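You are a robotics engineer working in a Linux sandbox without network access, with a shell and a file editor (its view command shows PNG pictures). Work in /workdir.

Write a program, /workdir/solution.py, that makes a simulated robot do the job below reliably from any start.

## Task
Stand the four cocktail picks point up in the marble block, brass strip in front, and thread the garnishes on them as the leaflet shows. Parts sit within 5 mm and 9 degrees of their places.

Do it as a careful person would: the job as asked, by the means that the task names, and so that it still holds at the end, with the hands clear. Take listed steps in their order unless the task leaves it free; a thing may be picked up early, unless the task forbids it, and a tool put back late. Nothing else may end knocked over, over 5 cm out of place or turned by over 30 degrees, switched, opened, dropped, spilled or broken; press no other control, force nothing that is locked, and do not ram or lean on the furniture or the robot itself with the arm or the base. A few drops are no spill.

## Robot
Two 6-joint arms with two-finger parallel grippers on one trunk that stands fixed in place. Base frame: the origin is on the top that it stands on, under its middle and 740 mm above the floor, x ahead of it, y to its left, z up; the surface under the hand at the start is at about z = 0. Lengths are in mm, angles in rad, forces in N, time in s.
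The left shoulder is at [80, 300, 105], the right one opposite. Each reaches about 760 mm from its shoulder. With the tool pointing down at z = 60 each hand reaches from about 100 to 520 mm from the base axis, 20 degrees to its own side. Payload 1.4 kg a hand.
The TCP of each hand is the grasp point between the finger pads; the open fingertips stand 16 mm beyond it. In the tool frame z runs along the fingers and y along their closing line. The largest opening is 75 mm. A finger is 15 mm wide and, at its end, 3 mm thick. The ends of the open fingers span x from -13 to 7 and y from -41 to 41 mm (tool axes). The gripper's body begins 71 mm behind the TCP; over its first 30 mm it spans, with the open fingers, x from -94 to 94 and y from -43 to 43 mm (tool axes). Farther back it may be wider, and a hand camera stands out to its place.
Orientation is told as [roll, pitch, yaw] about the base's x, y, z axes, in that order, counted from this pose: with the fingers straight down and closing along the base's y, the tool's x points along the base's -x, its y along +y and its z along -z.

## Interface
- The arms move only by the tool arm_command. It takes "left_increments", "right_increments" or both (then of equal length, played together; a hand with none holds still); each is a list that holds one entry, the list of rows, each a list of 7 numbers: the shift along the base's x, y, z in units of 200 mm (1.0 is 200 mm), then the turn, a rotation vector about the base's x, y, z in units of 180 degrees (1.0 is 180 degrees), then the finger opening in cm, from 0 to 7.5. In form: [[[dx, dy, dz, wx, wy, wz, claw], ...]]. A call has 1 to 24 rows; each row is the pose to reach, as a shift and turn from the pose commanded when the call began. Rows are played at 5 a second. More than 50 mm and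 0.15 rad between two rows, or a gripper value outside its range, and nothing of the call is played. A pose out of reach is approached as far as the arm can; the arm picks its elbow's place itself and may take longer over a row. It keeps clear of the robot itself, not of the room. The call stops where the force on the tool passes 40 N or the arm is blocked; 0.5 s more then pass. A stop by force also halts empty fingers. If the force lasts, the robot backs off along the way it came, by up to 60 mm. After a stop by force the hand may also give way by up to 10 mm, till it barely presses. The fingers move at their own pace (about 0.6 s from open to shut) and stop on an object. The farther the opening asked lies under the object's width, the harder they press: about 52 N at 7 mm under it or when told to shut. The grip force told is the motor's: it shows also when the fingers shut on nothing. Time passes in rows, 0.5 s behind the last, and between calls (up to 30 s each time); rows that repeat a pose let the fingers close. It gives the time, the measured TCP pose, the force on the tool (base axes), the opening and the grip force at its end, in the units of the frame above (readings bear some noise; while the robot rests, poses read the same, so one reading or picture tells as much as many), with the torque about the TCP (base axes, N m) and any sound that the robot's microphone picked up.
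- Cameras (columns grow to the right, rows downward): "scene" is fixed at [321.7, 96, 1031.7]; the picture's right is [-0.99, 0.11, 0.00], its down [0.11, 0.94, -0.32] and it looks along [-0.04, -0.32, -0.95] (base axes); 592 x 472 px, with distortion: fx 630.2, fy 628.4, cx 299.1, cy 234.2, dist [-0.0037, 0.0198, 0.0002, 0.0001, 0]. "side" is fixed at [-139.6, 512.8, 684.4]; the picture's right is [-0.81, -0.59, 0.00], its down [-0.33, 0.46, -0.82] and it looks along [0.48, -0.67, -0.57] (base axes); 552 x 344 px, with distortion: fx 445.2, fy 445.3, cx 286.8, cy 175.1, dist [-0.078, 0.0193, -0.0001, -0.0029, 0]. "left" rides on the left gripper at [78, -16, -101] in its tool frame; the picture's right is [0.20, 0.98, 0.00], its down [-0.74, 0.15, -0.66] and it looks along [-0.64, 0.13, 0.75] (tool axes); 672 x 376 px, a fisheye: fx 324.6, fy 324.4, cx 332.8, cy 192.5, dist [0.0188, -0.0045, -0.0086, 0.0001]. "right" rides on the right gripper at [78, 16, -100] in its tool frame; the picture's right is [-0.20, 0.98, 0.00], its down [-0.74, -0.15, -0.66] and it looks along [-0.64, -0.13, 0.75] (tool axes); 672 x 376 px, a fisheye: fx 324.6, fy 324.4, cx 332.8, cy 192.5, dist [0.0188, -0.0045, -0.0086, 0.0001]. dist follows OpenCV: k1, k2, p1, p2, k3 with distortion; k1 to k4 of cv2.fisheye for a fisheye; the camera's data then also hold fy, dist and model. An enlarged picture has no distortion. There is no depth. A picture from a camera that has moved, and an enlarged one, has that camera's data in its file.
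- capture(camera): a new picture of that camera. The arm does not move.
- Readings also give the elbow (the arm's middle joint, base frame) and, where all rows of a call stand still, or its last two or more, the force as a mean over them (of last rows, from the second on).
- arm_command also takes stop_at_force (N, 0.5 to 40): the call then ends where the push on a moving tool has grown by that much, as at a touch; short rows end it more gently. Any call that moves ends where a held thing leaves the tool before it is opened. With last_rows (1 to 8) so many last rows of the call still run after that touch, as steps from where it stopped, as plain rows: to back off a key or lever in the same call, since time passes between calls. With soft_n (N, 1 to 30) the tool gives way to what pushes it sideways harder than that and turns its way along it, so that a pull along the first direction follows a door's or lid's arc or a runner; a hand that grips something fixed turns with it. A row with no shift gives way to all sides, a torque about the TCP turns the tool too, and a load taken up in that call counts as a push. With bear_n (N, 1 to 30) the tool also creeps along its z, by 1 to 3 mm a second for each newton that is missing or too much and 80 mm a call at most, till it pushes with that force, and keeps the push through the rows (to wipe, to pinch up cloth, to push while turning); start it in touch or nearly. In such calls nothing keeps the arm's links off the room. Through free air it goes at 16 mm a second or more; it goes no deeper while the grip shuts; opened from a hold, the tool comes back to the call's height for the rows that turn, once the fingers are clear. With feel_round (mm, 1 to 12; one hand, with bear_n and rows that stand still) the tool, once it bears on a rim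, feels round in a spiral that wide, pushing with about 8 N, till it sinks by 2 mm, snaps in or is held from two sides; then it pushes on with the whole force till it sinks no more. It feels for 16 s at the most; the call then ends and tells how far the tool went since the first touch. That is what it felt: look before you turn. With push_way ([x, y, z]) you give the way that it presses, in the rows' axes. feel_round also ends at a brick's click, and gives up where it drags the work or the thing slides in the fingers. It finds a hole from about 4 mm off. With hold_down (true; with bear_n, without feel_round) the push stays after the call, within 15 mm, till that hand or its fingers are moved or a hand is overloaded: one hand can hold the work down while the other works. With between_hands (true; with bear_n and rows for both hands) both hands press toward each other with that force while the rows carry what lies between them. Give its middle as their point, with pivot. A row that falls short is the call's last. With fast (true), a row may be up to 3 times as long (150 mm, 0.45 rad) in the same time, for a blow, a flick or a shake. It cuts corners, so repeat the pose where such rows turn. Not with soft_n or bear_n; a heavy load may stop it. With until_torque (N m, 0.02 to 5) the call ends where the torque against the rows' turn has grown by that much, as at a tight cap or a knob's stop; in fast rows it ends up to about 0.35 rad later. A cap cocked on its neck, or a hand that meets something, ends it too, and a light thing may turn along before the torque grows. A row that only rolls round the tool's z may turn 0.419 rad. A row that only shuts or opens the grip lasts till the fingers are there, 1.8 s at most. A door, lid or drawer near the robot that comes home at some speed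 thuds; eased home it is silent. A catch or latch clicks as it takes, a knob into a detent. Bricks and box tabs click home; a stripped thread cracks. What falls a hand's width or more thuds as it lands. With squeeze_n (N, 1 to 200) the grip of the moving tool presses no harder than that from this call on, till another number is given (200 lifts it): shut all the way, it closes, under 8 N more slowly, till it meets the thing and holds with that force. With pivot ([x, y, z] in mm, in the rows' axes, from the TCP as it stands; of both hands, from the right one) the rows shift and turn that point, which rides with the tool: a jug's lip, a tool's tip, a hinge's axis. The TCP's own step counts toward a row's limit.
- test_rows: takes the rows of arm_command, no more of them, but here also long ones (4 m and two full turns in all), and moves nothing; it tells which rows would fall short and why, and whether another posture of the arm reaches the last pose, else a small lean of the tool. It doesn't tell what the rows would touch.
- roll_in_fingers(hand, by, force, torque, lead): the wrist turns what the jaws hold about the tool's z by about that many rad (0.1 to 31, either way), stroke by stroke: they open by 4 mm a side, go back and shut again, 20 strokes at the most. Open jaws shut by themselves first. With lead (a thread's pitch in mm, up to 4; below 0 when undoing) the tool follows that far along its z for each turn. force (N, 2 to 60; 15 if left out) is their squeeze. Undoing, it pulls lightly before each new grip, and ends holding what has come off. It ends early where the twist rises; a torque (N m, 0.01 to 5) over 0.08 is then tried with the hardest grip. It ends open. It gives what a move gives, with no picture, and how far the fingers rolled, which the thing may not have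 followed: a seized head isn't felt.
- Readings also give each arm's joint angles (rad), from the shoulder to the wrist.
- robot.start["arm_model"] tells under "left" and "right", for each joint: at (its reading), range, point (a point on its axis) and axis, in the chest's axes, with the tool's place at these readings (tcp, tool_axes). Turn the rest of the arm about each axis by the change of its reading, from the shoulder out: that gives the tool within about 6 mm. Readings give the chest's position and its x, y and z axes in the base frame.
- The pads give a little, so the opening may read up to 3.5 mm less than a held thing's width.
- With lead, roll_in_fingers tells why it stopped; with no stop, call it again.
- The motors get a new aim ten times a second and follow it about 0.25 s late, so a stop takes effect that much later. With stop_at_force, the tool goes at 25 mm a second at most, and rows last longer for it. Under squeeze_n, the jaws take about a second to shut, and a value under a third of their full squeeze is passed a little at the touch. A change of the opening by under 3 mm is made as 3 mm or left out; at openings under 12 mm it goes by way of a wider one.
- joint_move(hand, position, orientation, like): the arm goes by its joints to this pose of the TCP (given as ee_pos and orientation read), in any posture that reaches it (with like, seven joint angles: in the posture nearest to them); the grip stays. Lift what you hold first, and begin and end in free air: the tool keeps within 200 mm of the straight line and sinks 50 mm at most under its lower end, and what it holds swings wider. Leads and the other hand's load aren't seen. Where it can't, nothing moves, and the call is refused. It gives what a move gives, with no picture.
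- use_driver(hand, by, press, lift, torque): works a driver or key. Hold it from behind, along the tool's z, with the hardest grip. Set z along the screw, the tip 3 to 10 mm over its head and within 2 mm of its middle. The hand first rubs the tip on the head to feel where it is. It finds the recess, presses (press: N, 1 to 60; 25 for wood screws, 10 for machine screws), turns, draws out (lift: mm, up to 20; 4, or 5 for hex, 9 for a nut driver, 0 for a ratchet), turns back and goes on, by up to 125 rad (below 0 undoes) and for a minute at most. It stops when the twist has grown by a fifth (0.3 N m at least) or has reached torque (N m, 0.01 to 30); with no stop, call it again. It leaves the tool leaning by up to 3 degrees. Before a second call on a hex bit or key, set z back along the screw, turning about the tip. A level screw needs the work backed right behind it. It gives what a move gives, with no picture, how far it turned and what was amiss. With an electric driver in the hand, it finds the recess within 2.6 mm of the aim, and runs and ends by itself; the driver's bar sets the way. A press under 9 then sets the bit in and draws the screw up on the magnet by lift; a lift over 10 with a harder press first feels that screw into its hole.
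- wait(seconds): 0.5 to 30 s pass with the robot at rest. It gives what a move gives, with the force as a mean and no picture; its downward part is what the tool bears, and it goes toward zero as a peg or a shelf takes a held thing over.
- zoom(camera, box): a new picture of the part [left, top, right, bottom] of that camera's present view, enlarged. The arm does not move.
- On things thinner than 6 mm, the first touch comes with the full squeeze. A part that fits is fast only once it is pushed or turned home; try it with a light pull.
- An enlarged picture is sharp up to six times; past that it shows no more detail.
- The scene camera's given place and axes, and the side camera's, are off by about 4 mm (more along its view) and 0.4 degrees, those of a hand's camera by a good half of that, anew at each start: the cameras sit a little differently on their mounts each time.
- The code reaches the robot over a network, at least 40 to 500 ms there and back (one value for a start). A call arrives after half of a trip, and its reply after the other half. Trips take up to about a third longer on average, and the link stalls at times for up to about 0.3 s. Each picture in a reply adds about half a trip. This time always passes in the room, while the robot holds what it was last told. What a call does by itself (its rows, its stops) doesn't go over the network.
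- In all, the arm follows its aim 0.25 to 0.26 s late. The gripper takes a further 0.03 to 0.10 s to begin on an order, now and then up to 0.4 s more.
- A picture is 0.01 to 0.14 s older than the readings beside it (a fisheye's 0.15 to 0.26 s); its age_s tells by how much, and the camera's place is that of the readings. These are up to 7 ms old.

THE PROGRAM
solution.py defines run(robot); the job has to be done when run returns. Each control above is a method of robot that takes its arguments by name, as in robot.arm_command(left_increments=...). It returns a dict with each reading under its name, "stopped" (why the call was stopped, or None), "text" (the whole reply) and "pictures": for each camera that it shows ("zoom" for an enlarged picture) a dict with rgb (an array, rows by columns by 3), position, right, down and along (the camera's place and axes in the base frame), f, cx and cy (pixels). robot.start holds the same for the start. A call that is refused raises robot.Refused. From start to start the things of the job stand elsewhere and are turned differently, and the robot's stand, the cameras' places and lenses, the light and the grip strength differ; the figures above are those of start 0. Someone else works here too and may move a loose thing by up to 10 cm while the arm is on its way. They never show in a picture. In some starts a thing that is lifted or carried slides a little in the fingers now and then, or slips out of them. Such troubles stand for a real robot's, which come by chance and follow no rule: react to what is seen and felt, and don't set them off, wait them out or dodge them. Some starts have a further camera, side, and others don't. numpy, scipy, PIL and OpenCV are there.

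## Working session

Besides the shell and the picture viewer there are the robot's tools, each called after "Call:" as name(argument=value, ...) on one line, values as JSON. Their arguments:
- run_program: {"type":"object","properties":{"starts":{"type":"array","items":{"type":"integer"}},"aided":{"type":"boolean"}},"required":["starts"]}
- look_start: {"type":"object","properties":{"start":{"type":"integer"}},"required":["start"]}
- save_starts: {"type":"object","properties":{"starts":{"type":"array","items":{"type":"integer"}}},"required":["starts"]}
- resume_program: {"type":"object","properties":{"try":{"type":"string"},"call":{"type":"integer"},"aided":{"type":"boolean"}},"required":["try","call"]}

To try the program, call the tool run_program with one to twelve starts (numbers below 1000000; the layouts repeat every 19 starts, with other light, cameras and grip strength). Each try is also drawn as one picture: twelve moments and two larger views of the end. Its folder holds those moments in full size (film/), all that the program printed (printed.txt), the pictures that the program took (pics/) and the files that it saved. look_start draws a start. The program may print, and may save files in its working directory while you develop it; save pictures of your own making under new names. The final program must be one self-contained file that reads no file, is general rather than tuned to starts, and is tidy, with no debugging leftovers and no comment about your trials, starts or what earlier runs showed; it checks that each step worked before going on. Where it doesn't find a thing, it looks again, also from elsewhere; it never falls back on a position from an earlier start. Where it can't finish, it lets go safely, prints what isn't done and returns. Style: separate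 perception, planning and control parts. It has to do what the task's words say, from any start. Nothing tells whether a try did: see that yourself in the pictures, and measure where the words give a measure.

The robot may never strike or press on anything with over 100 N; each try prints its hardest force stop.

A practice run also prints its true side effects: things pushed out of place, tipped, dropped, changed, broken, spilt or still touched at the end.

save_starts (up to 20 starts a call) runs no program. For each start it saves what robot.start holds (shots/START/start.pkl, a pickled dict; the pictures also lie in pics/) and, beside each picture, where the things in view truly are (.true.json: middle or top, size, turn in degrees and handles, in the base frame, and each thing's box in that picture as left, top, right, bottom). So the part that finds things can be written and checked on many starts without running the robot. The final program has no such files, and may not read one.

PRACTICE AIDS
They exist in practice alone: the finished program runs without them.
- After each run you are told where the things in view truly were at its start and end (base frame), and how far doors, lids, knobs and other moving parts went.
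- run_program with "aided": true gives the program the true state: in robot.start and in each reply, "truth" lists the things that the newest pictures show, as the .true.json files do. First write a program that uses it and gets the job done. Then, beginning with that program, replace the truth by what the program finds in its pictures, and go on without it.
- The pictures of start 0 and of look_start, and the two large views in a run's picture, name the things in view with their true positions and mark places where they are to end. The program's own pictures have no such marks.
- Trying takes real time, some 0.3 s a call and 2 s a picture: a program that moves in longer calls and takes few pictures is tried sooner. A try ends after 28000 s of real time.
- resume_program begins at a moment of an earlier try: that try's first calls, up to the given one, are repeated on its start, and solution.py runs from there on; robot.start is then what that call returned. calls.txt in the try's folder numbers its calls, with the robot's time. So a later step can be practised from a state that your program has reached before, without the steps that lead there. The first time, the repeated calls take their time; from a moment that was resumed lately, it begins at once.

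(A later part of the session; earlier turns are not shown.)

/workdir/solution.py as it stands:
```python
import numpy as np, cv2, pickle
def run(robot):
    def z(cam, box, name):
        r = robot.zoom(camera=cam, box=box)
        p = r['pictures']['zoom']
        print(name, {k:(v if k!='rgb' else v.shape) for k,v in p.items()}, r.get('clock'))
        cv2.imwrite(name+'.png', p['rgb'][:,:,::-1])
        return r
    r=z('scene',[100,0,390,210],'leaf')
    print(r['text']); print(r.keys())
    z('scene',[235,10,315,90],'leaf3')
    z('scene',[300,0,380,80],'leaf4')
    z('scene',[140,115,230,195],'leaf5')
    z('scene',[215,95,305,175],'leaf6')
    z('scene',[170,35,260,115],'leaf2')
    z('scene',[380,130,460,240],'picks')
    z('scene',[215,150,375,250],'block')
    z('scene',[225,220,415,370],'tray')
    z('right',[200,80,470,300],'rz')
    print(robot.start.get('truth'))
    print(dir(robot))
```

Call:
run_program(starts=[13], aided=true)

```text
start 13: the program ran to its end; ended at 4 s after 10 calls; force stops 0; side effects: none; picture: runs/002_start13/film.png
truly, at the start (base frame, mm): marble pick block middle [384.0, -96.0, 17.0], turned -92.0 degrees; steel cocktail pick middle [272.0, -316.0, 64.0], turned -102.0 degrees; red cherry middle [201.0, -127.0, 14.0], turned -95.0 degrees; orange wheel middle [253.0, -179.0, 8.0], turned -95.0 degrees; red cherry middle [210.0, -17.0, 14.0], turned -95.0 degrees; steel cocktail pick middle [316.0, -325.0, 64.0], turned -102.0 degrees; candied ginger middle [188.0, -183.0, 11.0], turned -95.0 degrees; lime wheel middle [148.0, -67.0, 8.0], turned -95.0 degrees; red cherry middle [138.0, -178.0, 14.0], turned -95.0 degrees; steel cocktail pick middle [360.0, -335.0, 64.0], turned -102.0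 degrees; green olive middle [158.0, 45.0, 16.0], turned -95.0 degrees; pearl onion middle [211.0, -72.0, 13.0], turned -95.0 degrees; green olive middle [265.0, -107.0, 16.0], turned -95.0 degrees; steel cocktail pick middle [404.0, -344.0, 64.0], turned -102.0 degrees; pineapple cube middle [207.0, 40.0, 13.0], turned -95.0 degrees; orange wheel middle [271.0, 26.0, 8.0], turned -95.0 degrees
truly, at the end (base frame, mm): marble pick block middle [384.0, -96.0, 17.0], turned -92.0 degrees; steel cocktail pick middle [272.0, -316.0, 64.0], turned -102.0 degrees; red cherry middle [201.0, -127.0, 14.0], turned -95.0 degrees; orange wheel middle [253.0, -179.0, 8.0], turned -95.0 degrees; red cherry middle [210.0, -17.0, 14.0], turned -95.0 degrees; steel cocktail pick middle [316.0, -325.0, 64.0], turned -102.0 degrees; candied ginger middle [188.0, -183.0, 11.0], turned -95.0 degrees; lime wheel middle [148.0, -67.0, 8.0], turned -95.0 degrees; red cherry middle [138.0, -178.0, 14.0], turned -95.0 degrees; steel cocktail pick middle [360.0, -335.0, 64.0], turned -102.0 degrees; green olive middle [158.0, 45.0, 16.0], turned -95.0 degrees; pearl onion middle [211.0, -72.0, 13.0], turned -95.0 degrees; green olive middle [265.0, -107.0, 16.0], turned -95.0 degrees; steel cocktail pick middle [404.0, -344.0, 64.0], turned -102.0 degrees; pineapple cube middle [207.0, 40.0, 13.0], turned -95.0 degrees; orange wheel middle [271.0, 26.0, 8.0], turned -95.0 degrees
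8.0], 'yaw': -102.0, 'tilt': 0, 'foot_top_z': [5.0, 123.0]}, {'name': 'red cherry', 'centre': [201.0, -127.0, 14.0], 'size': [23.0, 23.0, 19.0], 'yaw': -95.0, 'tilt': 0, 'foot_top_z': [4.0, 23.0]}, {'name': 'orange wheel', 'centre': [253.0, -179.0, 8.0], 'size': [50.0, 50.0, 8.0], 'yaw': -95.0, 'tilt': 0, 'foot_top_z': [4.0, 12.0]}, {'name': 'red cherry', 'centre': [210.0, -17.0, 14.0], 'size': [23.0, 23.0, 19.0], 'yaw': -95.0, 'tilt': 0, 'foot_top_z': [4.0, 23.0]}, {'name': 'steel cocktail pick', 'centre': [316.0, -325.0, 64.0], 'size': [14.0, 14.0, 118.0], 'yaw': -102.0, 'tilt': 0, 'foot_top_z': [5.0, 123.0]}, {'name': 'candied ginger', 'centre': [188.0, -183.0, 11.0], 'size': [18.0, 18.0, 13.0], 'yaw': -95.0, 'tilt': 0, 'foot_top_z': [4.0, 17.0]}, {'name': 'lime wheel', 'centre': [148.0, -67.0, 8.0], 'size': [42.0, 42.0, 8.0], 'yaw': -95.0, 'tilt': 0, 'foot_top_z': [4.0, 12.0]}, {'name': 'red cherry', 'centre': [138.0, -178.0, 14.0], 'size': [23.0, 23.0, 19.0], 'yaw': -95.0, 'tilt': 0, 'foot_top_z': [4.0, 23.0]}, {'name': 'steel cocktail pick', 'centre': [360.0, -335.0, 64.0], 'size': [14.0, 14.0, 118.0], 'yaw': -102.0, 'tilt': 0, 'foot_top_z': [5.0, 123.0]}, {'name': 'green olive', 'centre': [158.0, 45.0, 16.0], 'size': [20.0, 20.0, 24.0], 'yaw': -95.0, 'tilt': 0, 'foot_top_z': [4.0, 28.0]}, {'name': 'pearl onion', 'centre': [211.0, -72.0, 13.0], 'size': [21.0, 21.0, 17.0], 'yaw': -95.0, 'tilt': 0, 'foot_top_z': [4.0, 21.0]}, {'name': 'green olive', 'centre': [265.0, -107.0, 16.0], 'size': [20.0, 20.0, 24.0], 'yaw': -95.0, 'tilt': 0, 'foot_top_z': [4.0, 28.0]}, {'name': 'steel cocktail pick', 'centre': [404.0, -344.0, 64.0], 'size': [14.0, 14.0, 118.0], 'yaw': -102.0, 'tilt': 0, 'foot_top_z': [5.0, 123.0]}, {'name': 'pineapple cube', 'centre': [207.0, 40.0, 13.0], 'size':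 [20.0, 20.0, 18.0], 'yaw': -95.0, 'tilt': 0, 'foot_top_z': [4.0, 22.0]}, {'name': 'orange wheel', 'centre': [271.0, 26.0, 8.0], 'size': [50.0, 50.0, 8.0], 'yaw': -95.0, 'tilt': 0, 'foot_top_z': [4.0, 12.0]}]
['Refused', '__class__', '__copy__', '__deepcopy__', '__delattr__', '__dict__', '__dir__', '__doc__', '__eq__', '__firstlineno__', '__format__', '__ge__', '__getattr__', '__getattribute__', '__getstate__', '__gt__', '__hash__', '__init__', '__init_subclass__', '__le__', '__lt__', '__module__', '__ne__', '__new__', '__reduce__', '__reduce_ex__', '__repr__', '__setattr__', '__sizeof__', '__static_attributes__', '__str__', '__subclasshook__', '__weakref__', '_answer', '_n', 'start']
```

```bash
cd /workdir && ls -R runs/002_start13 | head -70; cut -c1-600 runs/002_start13/printed.txt | head -30; cat runs/002_start13/calls.txt
```

```text
runs/002_start13:
block.png
calls.txt
film
film.png
leaf.png
leaf2.png
leaf3.png
leaf4.png
leaf5.png
leaf6.png
picks.png
pics
printed.txt
rz.png
solution.py
tray.png

runs/002_start13/film:
00_0s.png
01_0s.png
02_0s.png
03_0s.png
04_0s.png
05_0s.png
06_4s.png
07_4s.png
08_4s.png
09_4s.png
10_4s.png
11_4s.png

runs/002_start13/pics:
000_left.json
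000_left.png
000_right.json
000_right.png
000_scene.json
000_scene.png
000_side.json
000_side.png
001_zoom.json
001_zoom.png
002_zoom.json
002_zoom.png
003_zoom.json
003_zoom.png
004_zoom.json
004_zoom.png
005_zoom.json
005_zoom.png
006_zoom.json
006_zoom.png
007_zoom.json
007_zoom.png
008_zoom.json
008_zoom.png
009_zoom.json
009_zoom.png
010_zoom.json
010_zoom.png
leaf {'position': array([ 66.8,  12. , 989.7]), 'right': array([-0.3455, -0.9384,  0.    ]), 'down': array([-0.9042,  0.3329, -0.2675]), 'along': array([ 0.2511, -0.0924, -0.9635]), 'f': 1098.4, 'cx': 406.4, 'cy': 491.4, 'age_s': 0.027, 'rgb': (476, 592, 3)} None
2.04 times; it has an f, cx and cy of its own
dict_keys(['stopped', 'text', '2.04 times; it has an f, cx and cy of its own', 'truth', 'pictures'])
leaf3 {'position': array([ 66.8,  12. , 989.7]), 'right': array([-0.3455, -0.9384,  0.    ]), 'down': array([-0.9042,  0.3329, -0.2675]), 'along': array([ 0.2511, -0.0924, -0.9635]), 'f': 3194.5, 'cx': 439.1, 'cy': 1334.7, 'age_s': 0.039, 'rgb': (476, 592, 3)} None
leaf4 {'position': array([ 66.8,  12. , 989.7]), 'right': array([-0.3455, -0.9384,  0.    ]), 'down': array([-0.9042,  0.3329, -0.2675]), 'along': array([ 0.2511, -0.0924, -0.9635]), 'f': 3194.5, 'cx': 53.0, 'cy': 1394.2, 'age_s': 0.018, 'rgb': (476, 592, 3)} None
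leaf5 {'position': array([ 66.8,  12. , 989.7]), 'right': array([-0.3455, -0.9384,  0.    ]), 'down': array([-0.9042,  0.3329, -0.2675]), 'along': array([ 0.2511, -0.0924, -0.9635]), 'f': 3191.3, 'cx': 972.5, 'cy': 709.1, 'age_s': 0.031, 'rgb': (476, 592, 3)} None
leaf6 {'position': array([ 66.8,  12. , 989.7]), 'right': array([-0.3455, -0.9384,  0.    ]), 'down': array([-0.9042,  0.3329, -0.2675]), 'along': array([ 0.2511, -0.0924, -0.9635]), 'f': 3194.5, 'cx': 528.0, 'cy': 828.6, 'age_s': 0.043, 'rgb': (476, 592, 3)} None
leaf2 {'position': array([ 66.8,  12. , 989.7]), 'right': array([-0.3455, -0.9384,  0.    ]), 'down': array([-0.9042,  0.3329, -0.2675]), 'along': array([ 0.2511, -0.0924, -0.9635]), 'f': 3194.5, 'cx': 795.2, 'cy': 1186.0, 'age_s': 0.022, 'rgb': (476, 592, 3)} None
picks {'position': array([ 66.8,  12. , 989.7]), 'right': array([-0.3455, -0.9384,  0.    ]), 'down': array([-0.9042,  0.3329, -0.2675]), 'along': array([ 0.2511, -0.0924, -0.9635]), 'f': 2322.9, 'cx': -226.0, 'cy': 451.1, 'age_s': 0.035, 'rgb': (476, 592, 3)} None
block {'position': array([ 66.8,  12. , 989.7]), 'right': array([-0.3455, -0.9384,  0.    ]), 'down': array([-0.9042,  0.3329, -0.2675]), 'along': array([ 0.2511, -0.0924, -0.9635]), 'f': 1990.8, 'cx': 311.1, 'cy': 364.8, 'age_s': 0.047, 'rgb': (476, 592, 3)} None
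tray {'position': array([ 66.8,  12. , 989.7]), 'right': array([-0.3455, -0.9384,  0.    ]), 'down': array([-0.9042,  0.3329, -0.2675]), 'along': array([ 0.2511, -0.0924, -0.9635]), 'f': 1676.3, 'cx': 230.8, 'cy': 48.1, 'age_s': 0.026, 'rgb': (476, 592, 3)} None
rz {'position': array([ 321.4, -279.4,  226.2]), 'right': array([2.030e-01, 9.792e-01, 4.000e-04]), 'down': array([ 0.7563, -0.1571,  0.6351]), 'along': array([ 0.6219, -0.1287, -0.7725]), 'f': 731.6, 'cx': 329.6, 'cy': 342.7, 'age_s': 0.228, 'rgb': (672, 672, 3)} None
[{'name': 'marble pick block', 'centre': [384.0, -96.0, 17.0], 'size': [255.0, 70.0, 34.0], 'yaw': -92.0, 'tilt': 0, 'foot_top_z': [0.0, 34.0]}, {'name': 'steel cocktail pick', 'centre': [272.0, -316.0, 64.0], 'size': [14.0, 14.0, 118.0], 'yaw': -102.0, 'tilt': 0, 'foot_top_z': [5.0, 123.0]}, {'name': 'red cherry', 'centre': [201.0, -127.0, 14.0], 'size': [23.0, 23.0, 19.0], 'yaw': -95.0, 'tilt': 0, 'foot_top_z': [4.0, 23.0]}, {'name': 'orange wheel', 'centre': [253.0, -179.0, 8.0], 'size': [50.0, 50.0, 8.0], 'yaw': -95.0, 'tilt': 0, 'foot_top_z': [4.0, 12.0]}, {'name': 'red cherry', 'centre':
['Refused', '__class__', '__copy__', '__deepcopy__', '__delattr__', '__dict__', '__dir__', '__doc__', '__eq__', '__firstlineno__', '__format__', '__ge__', '__getattr__', '__getattribute__', '__getstate__', '__gt__', '__hash__', '__init__', '__init_subclass__', '__le__', '__lt__', '__module__', '__ne__', '__new__', '__reduce__', '__reduce_ex__', '__repr__', '__setattr__', '__sizeof__', '__static_attributes__', '__str__', '__subclasshook__', '__weakref__', '_answer', '_n', 'start']
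1 0.2 s zoom
2 0.6 s zoom
3 0.9 s zoom
4 1.3 s zoom
5 1.7 s zoom
6 2.1 s zoom
7 2.5 s zoom
8 2.8 s zoom
9 3.2 s zoom
10 3.6 s zoom
```

```bash
cd /workdir && cat > mont.py <<'EOF'
import sys, cv2, numpy as np
def mont(files, out, cols=3, scale=1.0, labels=True):
    ims=[cv2.imread(f) if isinstance(f,str) else f for f in files]
    ims=[cv2.resize(i,None,fx=scale,fy=scale,interpolation=cv2.INTER_AREA if scale<1 else cv2.INTER_CUBIC) for i in ims]
    H=max(i.shape[0] for i in ims); W=max(i.shape[1] for i in ims)
    rows=(len(ims)+cols-1)//cols
    o=np.zeros((rows*H,min(cols,len(ims))*W,3),np.uint8)
    for k,im in enumerate(ims):
        if labels and isinstance(files[k],str): cv2.putText(im,files[k].split('/')[-1][:-4],(5,18),0,0.55,(0,255,0),1)
        o[k//cols*H:k//cols*H+im.shape[0],k%cols*W:k%cols*W+im.shape[1]]=im
    cv2.imwrite(out,o)
if __name__=='__main__':
    mont(sys.argv[4:],sys.argv[1],int(sys.argv[2]),float(sys.argv[3]))
EOF
R=runs/002_start13; python3 mont.py v/a.png 3 1 $R/leaf.png $R/leaf2.png $R/leaf3.png $R/leaf4.png $R/leaf5.png $R/leaf6.png;  python3 mont.py v/b.png 2 1 $R/picks.png $R/block.png $R/tray.png $R/rz.png
```

```text
(no output)
```

View /workdir/v/a.png

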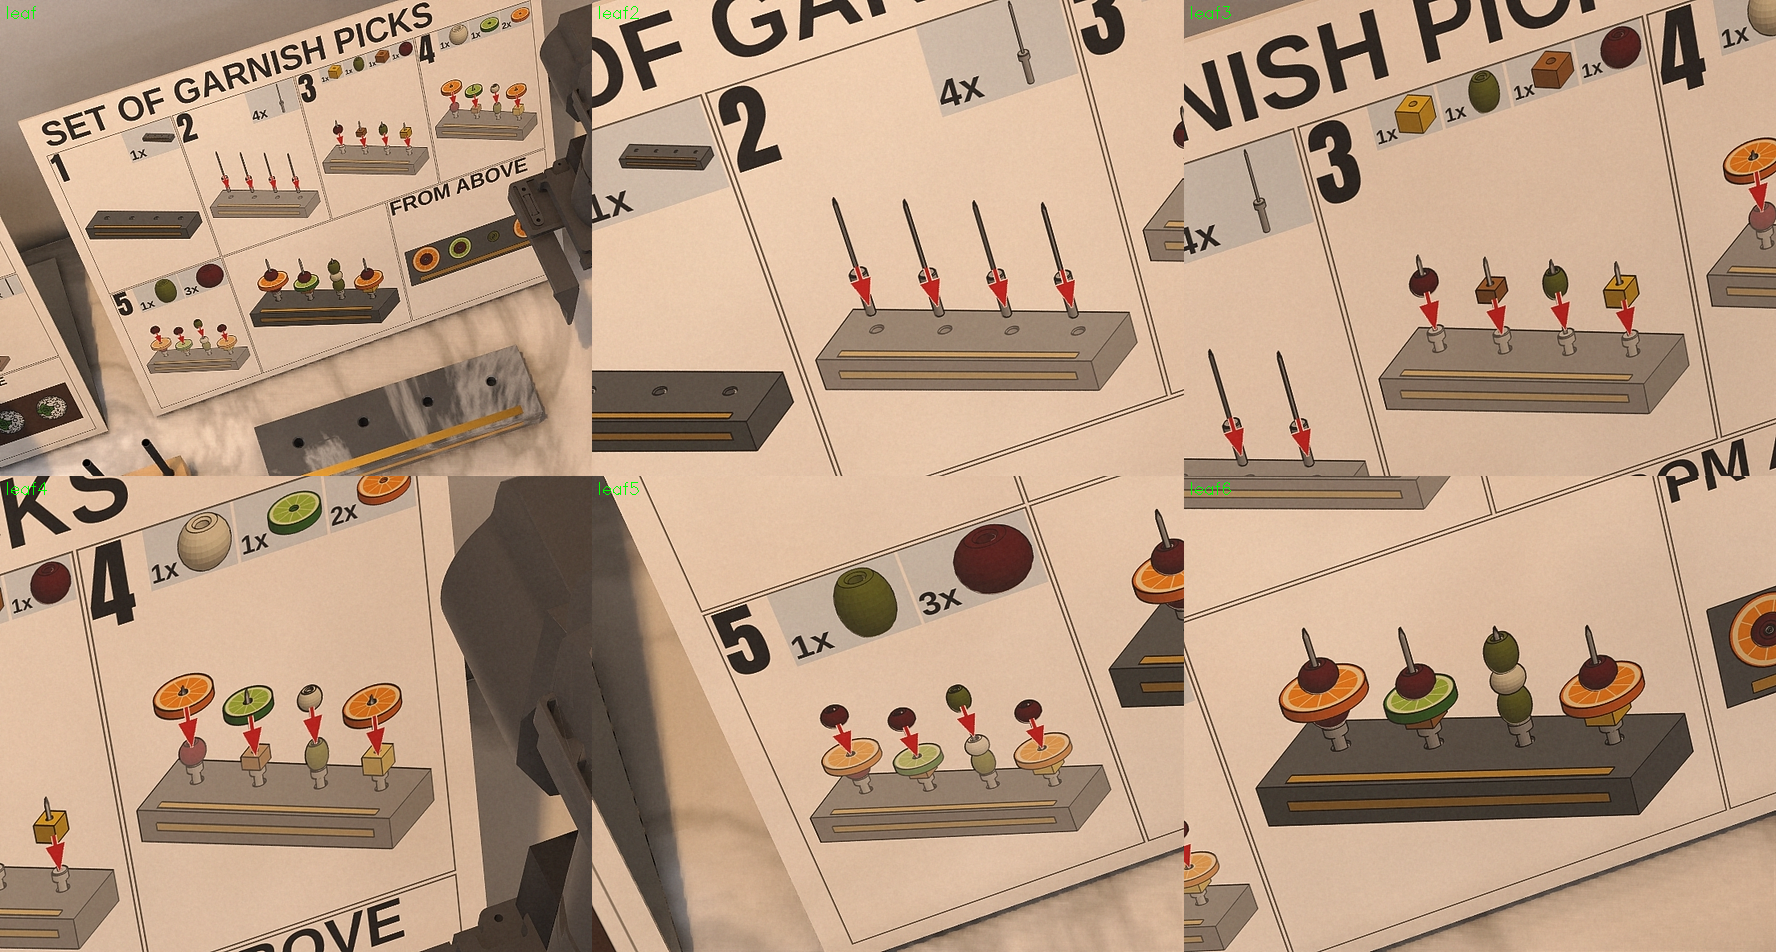

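View /workdir/v/b.png

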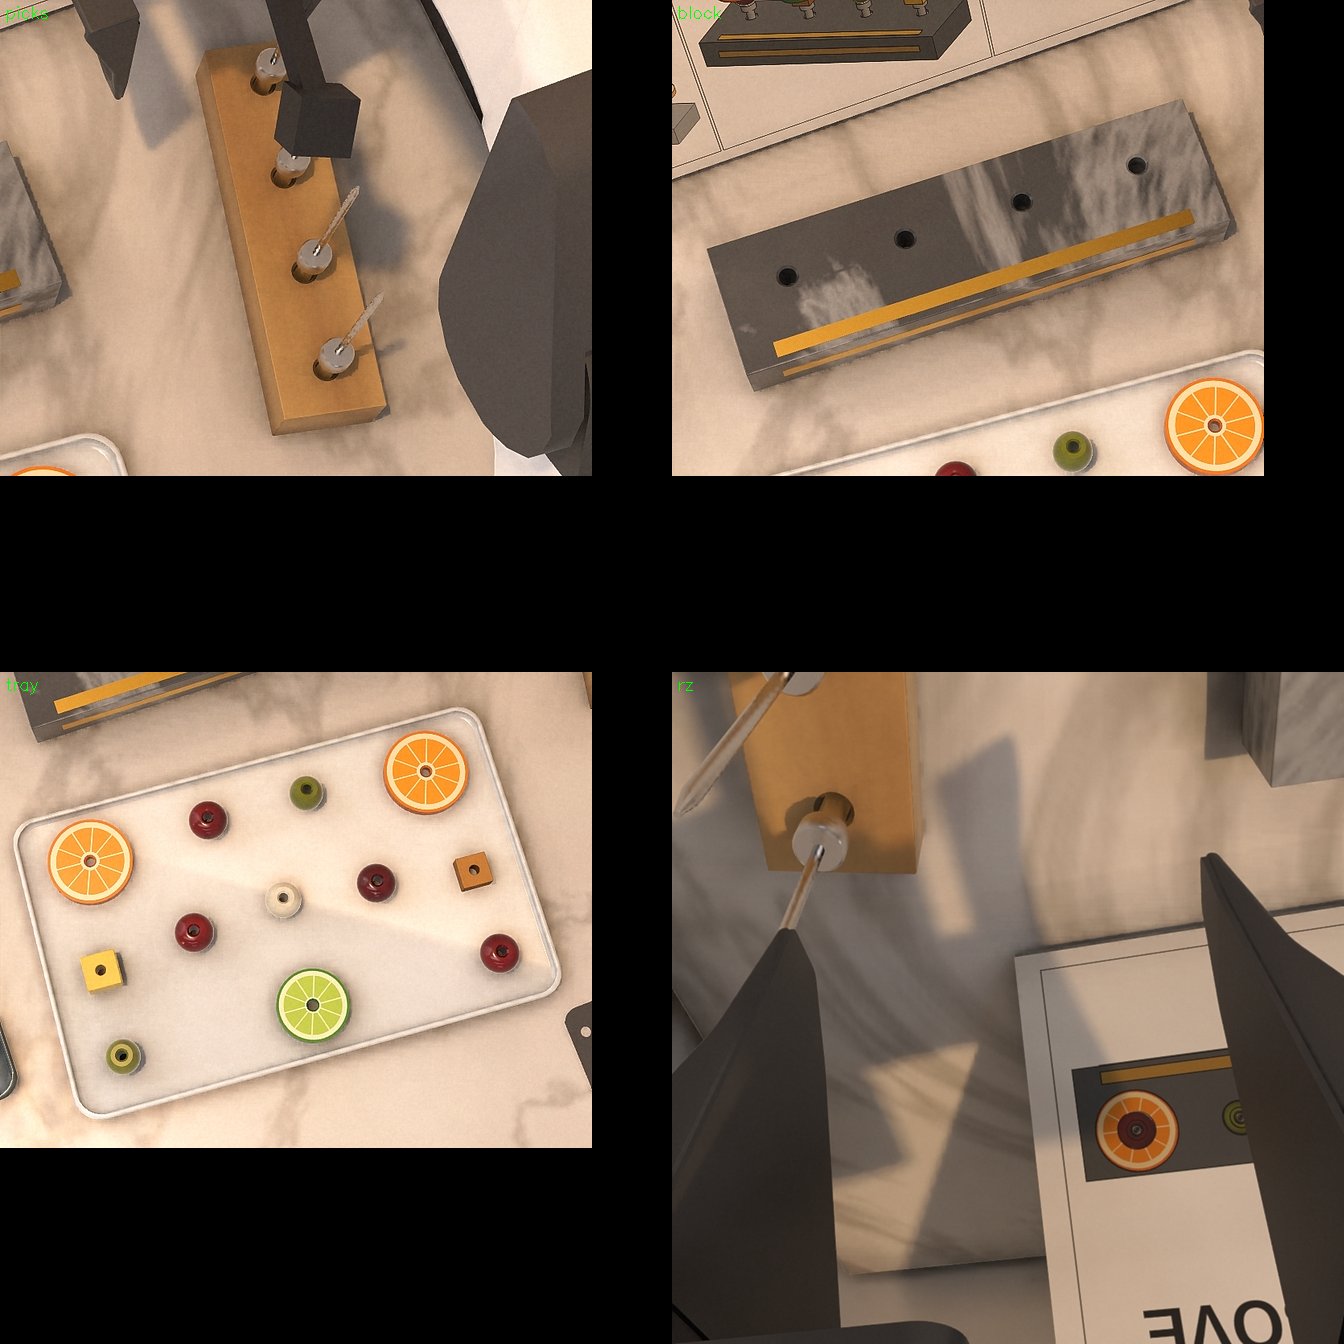

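Call:
look_start(start=13)

```text
clock: 0.0
left_ee_pos: [398.1, 295.9, 122.8]
left_orientation: [-0.005, 0.01, 0.005]
left_force: [0.1, -0.1, 0.2]
left_moment: [-0.01, -0.03, -0.01]
left_opening: 74.9
left_grasp_force: 0.1
left_joint angles: [0.009, 0.443, 0.0, 1.292, 1.417, 1.566, 0.012]
left_elbow: [193.1, 299.2, 344.0]
right_ee_pos: [396.5, -295.3, 122.5]
right_orientation: [0.007, 0.026, 0.0]
right_force: [-0.5, -0.5, 0.1]
right_moment: [0.01, -0.02, 0.01]
right_opening: 74.9
right_grasp_force: 0.2
right_joint angles: [0.009, 0.452, 0.0, 1.283, 1.433, 1.564, 0.01]
right_elbow: [196.0, -299.0, 341.9]
chest position: [0.1, 0.1, 104.9]
chest axes: [[1.0, 0.0, 0.0], [0.0, 1.0, 0.0], [0.0, 0.0, 1.0]]
pictures: runs/003_start13/pics/000_scene.png, runs/003_start13/pics/000_right.png, runs/003_start13/pics/000_left.png, runs/003_start13/pics/000_side.png
```

```bash
cd /workdir && grep -E 'start|pick |pearl' v/truth.txt | awk '/start/{printf "\n%s ", $0; next} /block/{printf " B%s%s y%s", $4,$5,$10; next} /pearl/{printf " T%s%s y%s", $3,$4,$9; next} {printf " P%s%s", $4,$5}'; echo; python3 -c "
import pickle
for s in range(20):
    d=pickle.load(open(f'shots/{s}/start.pkl','rb'))
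    p=d['pictures']
    print(s,p['scene']['position'],p['scene']['f'],p['side']['position'],p['side']['f'],p['right']['f'],p['right']['cx'],p['right']['cy'],p['right']['rgb'].shape,p['right']['dist'],d['right_ee_pos'])
"
```

```text
start 0  B[470.0,-148.0, y-91.0 T[289.0,-126.0, y-88.0 P[200.0,-327.0, P[241.0,-345.0, P[283.0,-363.0, P[324.0,-380.0,
start 1  B[403.0,-61.0, y-83.0 T[214.0,-63.0, y-86.0 P[243.0,-268.0, P[287.0,-276.0, P[331.0,-285.0, P[375.0,-293.0,
start 2  B[452.0,-173.0, y-85.0 T[270.0,-119.0, y-86.0 P[277.0,-367.0, P[322.0,-368.0, P[367.0,-369.0, P[412.0,-370.0,
start 3  B[452.0,-165.0, y-90.0 T[270.0,-134.0, y-91.0 P[217.0,-393.0, P[261.0,-381.0, P[304.0,-370.0, P[347.0,-358.0,
start 4  B[459.0,-173.0, y-94.0 T[246.0,-131.0, y-80.0 P[241.0,-356.0, P[285.0,-348.0, P[330.0,-341.0, P[374.0,-334.0,
start 5  B[460.0,-225.0, y-89.0 T[280.0,-234.0, y-88.0 P[288.0,-426.0, P[333.0,-429.0, P[378.0,-431.0, P[423.0,-433.0,
start 6  B[406.0,-72.0, y-97.0 T[240.0,-71.0, y-93.0 P[238.0,-346.0, P[283.0,-344.0, P[328.0,-341.0, P[373.0,-339.0,
start 7  B[390.0,-59.0, y-93.0 T[205.0,-60.0, y-91.0 P[172.0,-319.0, P[217.0,-320.0, P[262.0,-320.0, P[307.0,-321.0,
start 8  B[403.0,-77.0, y-88.0 T[202.0,-93.0, y-90.0 P[179.0,-339.0, P[224.0,-337.0, P[269.0,-335.0, P[314.0,-333.0,
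start 9  B[410.0,-54.0, y-97.0 T[215.0,-80.0, y-79.0 P[280.0,-353.0, P[322.0,-336.0, P[364.0,-320.0, P[405.0,-303.0,
start 10  B[441.0,-162.0, y-86.0 T[273.0,-118.0, y-89.0 P[327.0,-440.0, P[368.0,-424.0, P[410.0,-407.0, P[452.0,-391.0,
start 11  B[450.0,-169.0, y-94.0 T[284.0,-125.0, y-93.0 P[294.0,-360.0, P[339.0,-358.0, P[384.0,-357.0, P[429.0,-356.0,
start 12  B[462.0,-127.0, y-84.0 T[252.0,-138.0, y-84.0 P[216.0,-337.0, P[261.0,-339.0, P[306.0,-341.0, P[351.0,-342.0,
start 13  B[384.0,-96.0, y-92.0 T[211.0,-72.0, y-95.0 P[272.0,-316.0, P[316.0,-325.0, P[360.0,-335.0, P[404.0,-344.0,
start 14  B[467.0,-102.0, y-91.0 T[310.0,-129.0, y-85.0 P[318.0,-425.0, P[362.0,-412.0, P[405.0,-400.0, P[448.0,-387.0,
start 15  B[468.0,-241.0, y-90.0 T[277.0,-242.0, y-93.0 P[339.0,-509.0, P[383.0,-498.0, P[426.0,-487.0, P[470.0,-475.0,
start 16  B[460.0,-154.0, y-86.0 T[248.0,-130.0, y-91.0 P[253.0,-338.0, P[298.0,-340.0, P[343.0,-342.0, P[388.0,-344.0,
start 17  B[437.0,-143.0, y-87.0 T[266.0,-127.0, y-95.0 P[311.0,-381.0, P[356.0,-377.0, P[401.0,-372.0, P[445.0,-367.0,
start 18  B[450.0,-135.0, y-98.0 T[258.0,-125.0, y-94.0 P[167.0,-330.0, P[212.0,-330.0, P[257.0,-331.0, P[302.0,-331.0,
start 19  B[470.0,-148.0, y-91.0 T[289.0,-126.0, y-88.0 P[200.0,-327.0, P[241.0,-345.0, P[283.0,-363.0, P[324.0,-380.0,
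0 [ 321.7   96.  1031.7] 630.2 [-139.6  512.8  684.4] 445.2 324.6 332.8 192.5 (376, 672, 3) [ 0.0188 -0.0045 -0.0086  0.0001] [397.5, -295.8, 119.3]
1 [ 155.9   23.7 1020.3] 568.1 [-293.   774.1  904.8] 445.2 324.6 332.8 192.5 (376, 672, 3) [ 0.0188 -0.0045 -0.0086  0.0001] [397.2, -295.3, 119.3]
2 [439.4 194.5 977.5] 630.2 [-285.   507.1  422.7] 445.2 324.6 332.8 192.5 (376, 672, 3) [ 0.0188 -0.0045 -0.0086  0.0001] [394.6, -295.3, 121.0]
3 [ 351.    -8.7 1026. ] 605.8 [-54.1 429.6 791.2] 445.2 324.6 332.8 192.5 (376, 672, 3) [ 0.0188 -0.0045 -0.0086  0.0001] [397.1, -295.9, 119.3]
4 [ 71.8 121.3 979.4] 541.9 [-304.3  522.4  370.1] 445.2 324.6 332.8 192.5 (376, 672, 3) [ 0.0188 -0.0045 -0.0086  0.0001] [399.4, -295.7, 124.0]
5 [ 407.9  137.4 1032.6] 630.2 [-505.   912.2 1201.1] 445.2 324.6 332.8 192.5 (376, 672, 3) [ 0.0188 -0.0045 -0.0086  0.0001] [397.2, -295.7, 119.1]
6 [ 83.  155.6 964.1] 564.5 [-197.8  576.1  495.4] 445.2 324.6 332.8 192.5 (376, 672, 3) [ 0.0188 -0.0045 -0.0086  0.0001] [395.9, -295.1, 123.5]
7 [ 298.8   73.1 1053.3] 630.2 [-339.2  565.3  474.2] 445.2 324.6 332.8 192.5 (376, 672, 3) [ 0.0188 -0.0045 -0.0086  0.0001] [397.3, -295.3, 121.4]
8 [143.  191.7 989.4] 630.2 [-255.2  521.   582.3] 445.2 324.6 332.8 192.5 (376, 672, 3) [ 0.0188 -0.0045 -0.0086  0.0001] [397.0, -295.0, 119.6]
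9 [ 52.   30.2 978.7] 546.8 [-296.3  561.4  313.1] 445.2 324.6 332.8 192.5 (376, 672, 3) [ 0.0188 -0.0045 -0.0086  0.0001] [397.8, -297.1, 120.5]
10 [ 58.4 122.  966.3] 590.0 [-218.7  487.3  528.4] 445.2 324.6 332.8 192.5 (376, 672, 3) [ 0.0188 -0.0045 -0.0086  0.0001] [394.8, -295.2, 125.2]
11 [152.  183.  987.2] 630.2 [-250.6  507.   525.7] 445.2 324.6 332.8 192.5 (376, 672, 3) [ 0.0188 -0.0045 -0.0086  0.0001] [396.7, -295.8, 120.0]
12 [ 164.5  109.3 1018.9] 580.7 [-411.3  891.2  515. ] 445.2 324.6 332.8 192.5 (376, 672, 3) [ 0.0188 -0.0045 -0.0086  0.0001] [395.0, -295.2, 124.1]
13 [ 66.8  12.  989.7] 538.2 [150.7 775.  326.1] 445.2 324.6 332.8 192.5 (376, 672, 3) [ 0.0188 -0.0045 -0.0086  0.0001] [396.5, -295.3, 122.5]
14 [ 623.7 -192.3  956.8] 548.1 [ -9.1 420.1 777.1] 445.2 324.6 332.8 192.5 (376, 672, 3) [ 0.0188 -0.0045 -0.0086  0.0001] [397.7, -295.6, 119.0]
15 [-98.1 -44.1 637.6] 301.0 [-148.5  619.9  367.6] 445.2 324.6 332.8 192.5 (376, 672, 3) [ 0.0188 -0.0045 -0.0086  0.0001] [397.0, -295.4, 119.4]
16 [ 378.4  233.1 1010.6] 630.2 [-166.6  468.5  737.3] 445.2 324.6 332.8 192.5 (376, 672, 3) [ 0.0188 -0.0045 -0.0086  0.0001] [397.5, -295.2, 125.0]
17 [ 244.8  205.1 1021.2] 630.2 [-140.9  553.3  652.1] 445.2 324.6 332.8 192.5 (376, 672, 3) [ 0.0188 -0.0045 -0.0086  0.0001] [399.1, -295.4, 118.9]
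18 [-24.5 449.1 872.2] 630.2 [214.8 821.7 429.7] 445.2 324.6 332.8 192.5 (376, 672, 3) [ 0.0188 -0.0045 -0.0086  0.0001] [398.9, -295.0, 119.1]
19 [ 296.1  118.7 1028.5] 630.2 [-166.1  503.5  671.3] 445.2 324.6 332.8 192.5 (376, 672, 3) [ 0.0188 -0.0045 -0.0086  0.0001] [397.5, -296.0, 119.4]
```

```bash
cd /workdir && python3 mont.py v/a.png 2 1.4 runs/003_start13/pics/000_scene.png runs/003_start13/pics/000_side.png shots/18/pics/000_scene.png shots/15/pics/000_side.png
```

```text
(no output)
```

View /workdir/v/a.png

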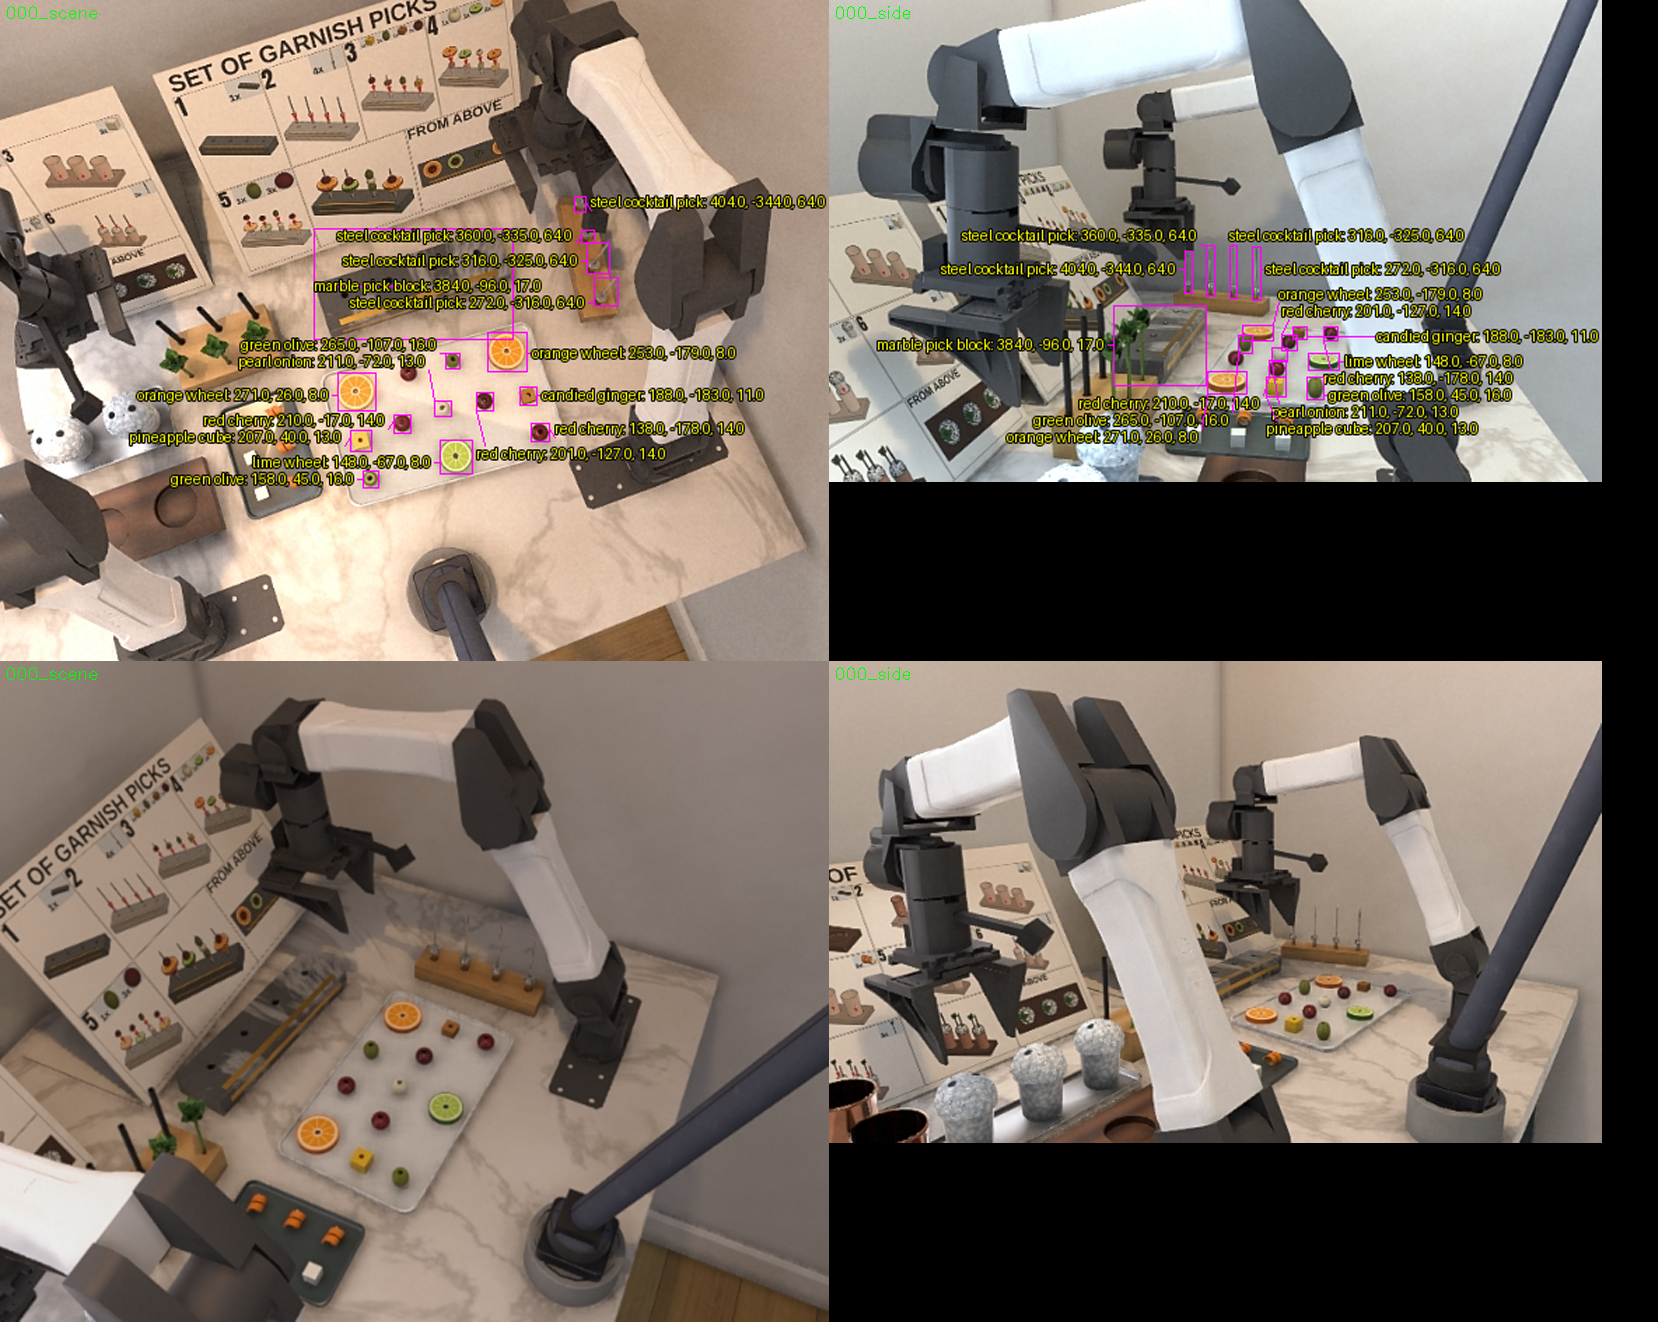

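```bash
cd /workdir && cat > probe_base.py <<'EOF'
import numpy as np, cv2, pickle, time
from scipy.spatial.transform import Rotation as Rot
R0 = np.diag([-1.0, 1.0, -1.0])
class Rec:
    def __init__(s, robot):
        s.r = robot; s.log = [('start', {}, s.strip(robot.start), '')]; s.tag=''
        s.start = robot.start; s.Refused = robot.Refused
    def strip(s, r):
        r = dict(r)
        r['pictures'] = {c: {k: (v if k != 'rgb' else cv2.imencode('.png', v[:, :, ::-1])[1]) for k, v in p.items()} for c, p in r.get('pictures', {}).items()}
        return r
    def __getattr__(s, n):
        def f(**k):
            t=time.time()
            r = getattr(s.r, n)(**k)
            q=s.strip(r); q['real']=time.time()-t
            s.log.append((n, k, q, s.tag))
            return r
        return f
    def save(s):
        pickle.dump(s.log, open('log.pkl', 'wb'))
class Arm:
    def __init__(s, rb, side='right'):
        s.rb = rb; s.side=side; s.read(rb.start); s.cp = s.p.copy(); s.cR = s.R.copy(); s.claw = min(7.5,s.last[side+'_opening']/10)
    def read(s, r):
        s.last = r
        s.p = np.array(r[s.side+'_ee_pos']); s.R = Rot.from_euler('xyz', r[s.side+'_orientation']).as_matrix() @ R0
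    def rows(s, poses, **k):
        rows = [list((p - s.cp) / 200) + list(Rot.from_matrix(R @ s.cR.T).as_rotvec() / np.pi) + [s.claw] for p, R in poses]
        r = s.rb.arm_command(**{s.side+'_increments':[[[float(x) for x in w] for w in rows]]}, **k)
        s.cp, s.cR = poses[-1]
        s.read(r)
        if r['stopped']: print('STOP', r['stopped'])
        return r
    def go(s, p, R=None, step=40, hold=1, **k):
        p = np.array(p, float); R = s.cR if R is None else R
        w = Rot.from_matrix(R @ s.cR.T).as_rotvec()
        n = int(max(1, np.ceil(np.linalg.norm(p - s.cp) / step), np.ceil(np.linalg.norm(w) / 0.13)))
        P = [(s.cp + (p - s.cp) * i / n, Rot.from_rotvec(w * i / n).as_matrix() @ s.cR) for i in range(1, n + 1)]
        P += [P[-1]] * hold
        for i in range(0, len(P), 24): r = s.rows(P[i:i + 24], **k)
        return r
    def show(s, t=''):
        print(t, 'cmd', s.cp.round(1), 'err', (s.p - s.cp).round(1), 'rot', np.degrees(Rot.from_matrix(s.R @ s.cR.T).as_rotvec()).round(2), 'F', s.last[s.side+'_force'], 'op', s.last[s.side+'_opening'], s.last[s.side+'_grasp_force'], 't', s.last['clock'])
def yawR(d, pitch=0): return Rot.from_euler('z', d, degrees=True).as_matrix() @ Rot.from_euler('y', pitch, degrees=True).as_matrix() @ R0
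EOF
cat probe_base.py > solution.py; cat >> solution.py <<'EOF'
def run(robot):
    rb = Rec(robot); a = Arm(rb)
    try:
        r=a.go(a.cp); a.show('still'); print(r['text']); print(r['pictures'].keys(), rb.log[-1][2]['real'])
        a.go(a.cp+[0,0,60], yawR(0)); a.show('up')
        a.go([350,-120,180]); a.show('over')
        for ax in range(3):
            for sgn in (1,-1):
                for i in range(6):
                    d=np.zeros(3); d[ax]=sgn*1.5
                    a.go(a.cp+d); a.show(f'step{ax}')
        print([round(l[2].get('real',0),1) for l in rb.log])
    finally:
        rb.save()
EOF
```

```text
(no output)
```

Call:
run_program(starts=[13], aided=true)

```text
start 13: the program ran to its end; ended at 46 s after 39 calls; force stops 0; side effects: none; picture: runs/004_start13/film.png
truly, at the start (base frame, mm): marble pick block middle [384.0, -96.0, 17.0], turned -92.0 degrees; steel cocktail pick middle [272.0, -316.0, 64.0], turned -102.0 degrees; red cherry middle [201.0, -127.0, 14.0], turned -95.0 degrees; orange wheel middle [253.0, -179.0, 8.0], turned -95.0 degrees; red cherry middle [210.0, -17.0, 14.0], turned -95.0 degrees; steel cocktail pick middle [316.0, -325.0, 64.0], turned -102.0 degrees; candied ginger middle [188.0, -183.0, 11.0], turned -95.0 degrees; lime wheel middle [148.0, -67.0, 8.0], turned -95.0 degrees; red cherry middle [138.0, -178.0, 14.0], turned -95.0 degrees; steel cocktail pick middle [360.0, -335.0, 64.0], turned -102.0 degrees; green olive middle [158.0, 45.0, 16.0], turned -95.0 degrees; pearl onion middle [211.0, -72.0, 13.0], turned -95.0 degrees; green olive middle [265.0, -107.0, 16.0], turned -95.0 degrees; steel cocktail pick middle [404.0, -344.0, 64.0], turned -102.0 degrees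; pineapple cube middle [207.0, 40.0, 13.0], turned -95.0 degrees; orange wheel middle [271.0, 26.0, 8.0], turned -95.0 degrees
truly, at the end (base frame, mm): marble pick block middle [384.0, -96.0, 17.0], turned -92.0 degrees; steel cocktail pick middle [272.0, -316.0, 64.0], turned -102.0 degrees; red cherry middle [201.0, -127.0, 14.0], turned -95.0 degrees; orange wheel middle [253.0, -179.0, 8.0], turned -95.0 degrees; red cherry middle [210.0, -17.0, 14.0], turned -95.0 degrees; steel cocktail pick middle [316.0, -325.0, 64.0], turned -102.0 degrees; candied ginger middle [188.0, -183.0, 11.0], turned -95.0 degrees; lime wheel middle [148.0, -67.0, 8.0], turned -95.0 degrees; red cherry middle [138.0, -178.0, 14.0], turned -95.0 degrees; steel cocktail pick middle [360.0, -335.0, 64.0], turned -102.0 degrees; green olive middle [158.0, 45.0, 16.0], turned -95.0 degrees; pearl onion middle [211.0, -72.0, 13.0], turned -95.0 degrees; green olive middle [265.0, -107.0, 16.0], turned -95.0 degrees; steel cocktail pick middle [404.0, -344.0, 64.0], turned -102.0 degrees; pineapple cube middle [207.0, 40.0, 13.0], turned -95.0 degrees; orange wheel middle [271.0, 26.0, 8.0], turned -95.0 degrees
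3.  -34.3] rot [0.17 1.2  0.11] F [-2.6, -1.8, -2.1] op 74.9 0.0 t 23.6
step1 cmd [ 350. -111.  180.] err [ -1.7  -2.9 -33.5] rot [0.29 0.92 0.11] F [-2.8, -1.8, -1.5] op 74.9 0.0 t 24.7
step1 cmd [ 350.  -112.5  180. ] err [ -1.5  -1.5 -33.5] rot [0.29 0.92 0.11] F [-1.6, -0.6, -1.0] op 74.9 0.0 t 25.9
step1 cmd [ 350. -114.  180.] err [ -1.4  -0.1 -33.4] rot [ 0.29  0.92 -0.  ] F [-0.5, -0.1, -1.1] op 74.9 0.1 t 27.0
step1 cmd [ 350.  -115.5  180. ] err [ -0.7   0.3 -33.3] rot [ 0.29  0.92 -0.12] F [0.9, 0.5, -0.9] op 74.9 0.1 t 28.1
step1 cmd [ 350. -117.  180.] err [ -0.7   1.1 -33.2] rot [ 0.29  0.92 -0.  ] F [2.1, 1.1, 1.6] op 74.9 0.0 t 29.3
step1 cmd [ 350.  -118.5  180. ] err [ -0.5   1.8 -33.7] rot [ 0.29  1.03 -0.  ] F [2.8, 1.5, 0.9] op 74.9 0.0 t 30.4
step1 cmd [ 350. -120.  180.] err [ -0.8   2.  -34.7] rot [ 0.23  1.2  -0.  ] F [3.6, 3.1, 0.9] op 74.9 0.1 t 31.6
step2 cmd [ 350.  -120.   181.5] err [ -0.9   1.9 -36.1] rot [ 0.11  1.2  -0.  ] F [0.3, 1.0, 0.3] op 74.9 0.0 t 32.7
step2 cmd [ 350. -120.  183.] err [ -1.3   1.6 -37.4] rot [ 0.11  1.32 -0.  ] F [-0.3, 1.3, 0.2] op 74.9 0.0 t 33.8
step2 cmd [ 350.  -120.   184.5] err [ -2.5   0.9 -38.6] rot [-0.06  1.6   0.  ] F [0.2, -1.0, -2.2] op 74.9 0.1 t 35.0
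step2 cmd [ 350. -120.  186.] err [ -2.5   0.9 -38.9] rot [-0.    1.49 -0.  ] F [-0.9, 0.1, -1.5] op 74.9 0.1 t 36.1
step2 cmd [ 350.  -120.   187.5] err [ -2.2   1.2 -38.9] rot [ 0.11  1.32 -0.  ] F [2.9, 1.6, 0.1] op 74.9 0.1 t 37.3
step2 cmd [ 350. -120.  189.] err [ -2.    1.  -37.7] rot [ 0.4   0.92 -0.  ] F [-0.1, 0.4, 0.0] op 74.9 0.1 t 38.6
step2 cmd [ 350.  -120.   187.5] err [ -2.    1.  -36.1] rot [ 0.4   0.92 -0.  ] F [1.8, 1.7, 0.4] op 74.9 0.1 t 39.7
step2 cmd [ 350. -120.  186.] err [ -2.2   0.7 -34.6] rot [ 0.17  0.92 -0.  ] F [-0.6, -0.4, -0.7] op 74.9 0.0 t 40.9
step2 cmd [ 350.  -120.   184.5] err [ -2.1   0.7 -33.2] rot [ 0.17  0.92 -0.  ] F [-0.1, -0.1, -0.8] op 74.9 0.1 t 42.0
step2 cmd [ 350. -120.  183.] err [ -2.    0.8 -31.7] rot [ 0.29  0.92 -0.  ] F [-0.4, 1.0, 0.0] op 74.9 0.1 t 43.2
step2 cmd [ 350.  -120.   181.5] err [ -0.8   1.1 -30.7] rot [ 0.4   0.63 -0.  ] F [1.6, 0.9, 2.1] op 74.9 0.0 t 44.3
step2 cmd [ 350. -120.  180.] err [ -1.    0.6 -31.8] rot [ 0.29  0.8  -0.  ] F [2.0, 1.8, 2.3] op 74.9 0.0 t 45.4
[0, 0.6, 0.6, 1.0, 0.6, 0.8, 0.6, 0.6, 2.1, 0.6, 0.8, 0.6, 0.6, 0.5, 0.6, 0.7, 0.6, 0.6, 0.6, 0.6, 0.8, 0.5, 0.6, 0.6, 0.6, 0.8, 0.6, 0.5, 0.6, 0.6, 1.0, 0.6, 0.6, 0.8, 0.6, 1.0, 0.7, 0.7, 0.7, 0.7]
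```

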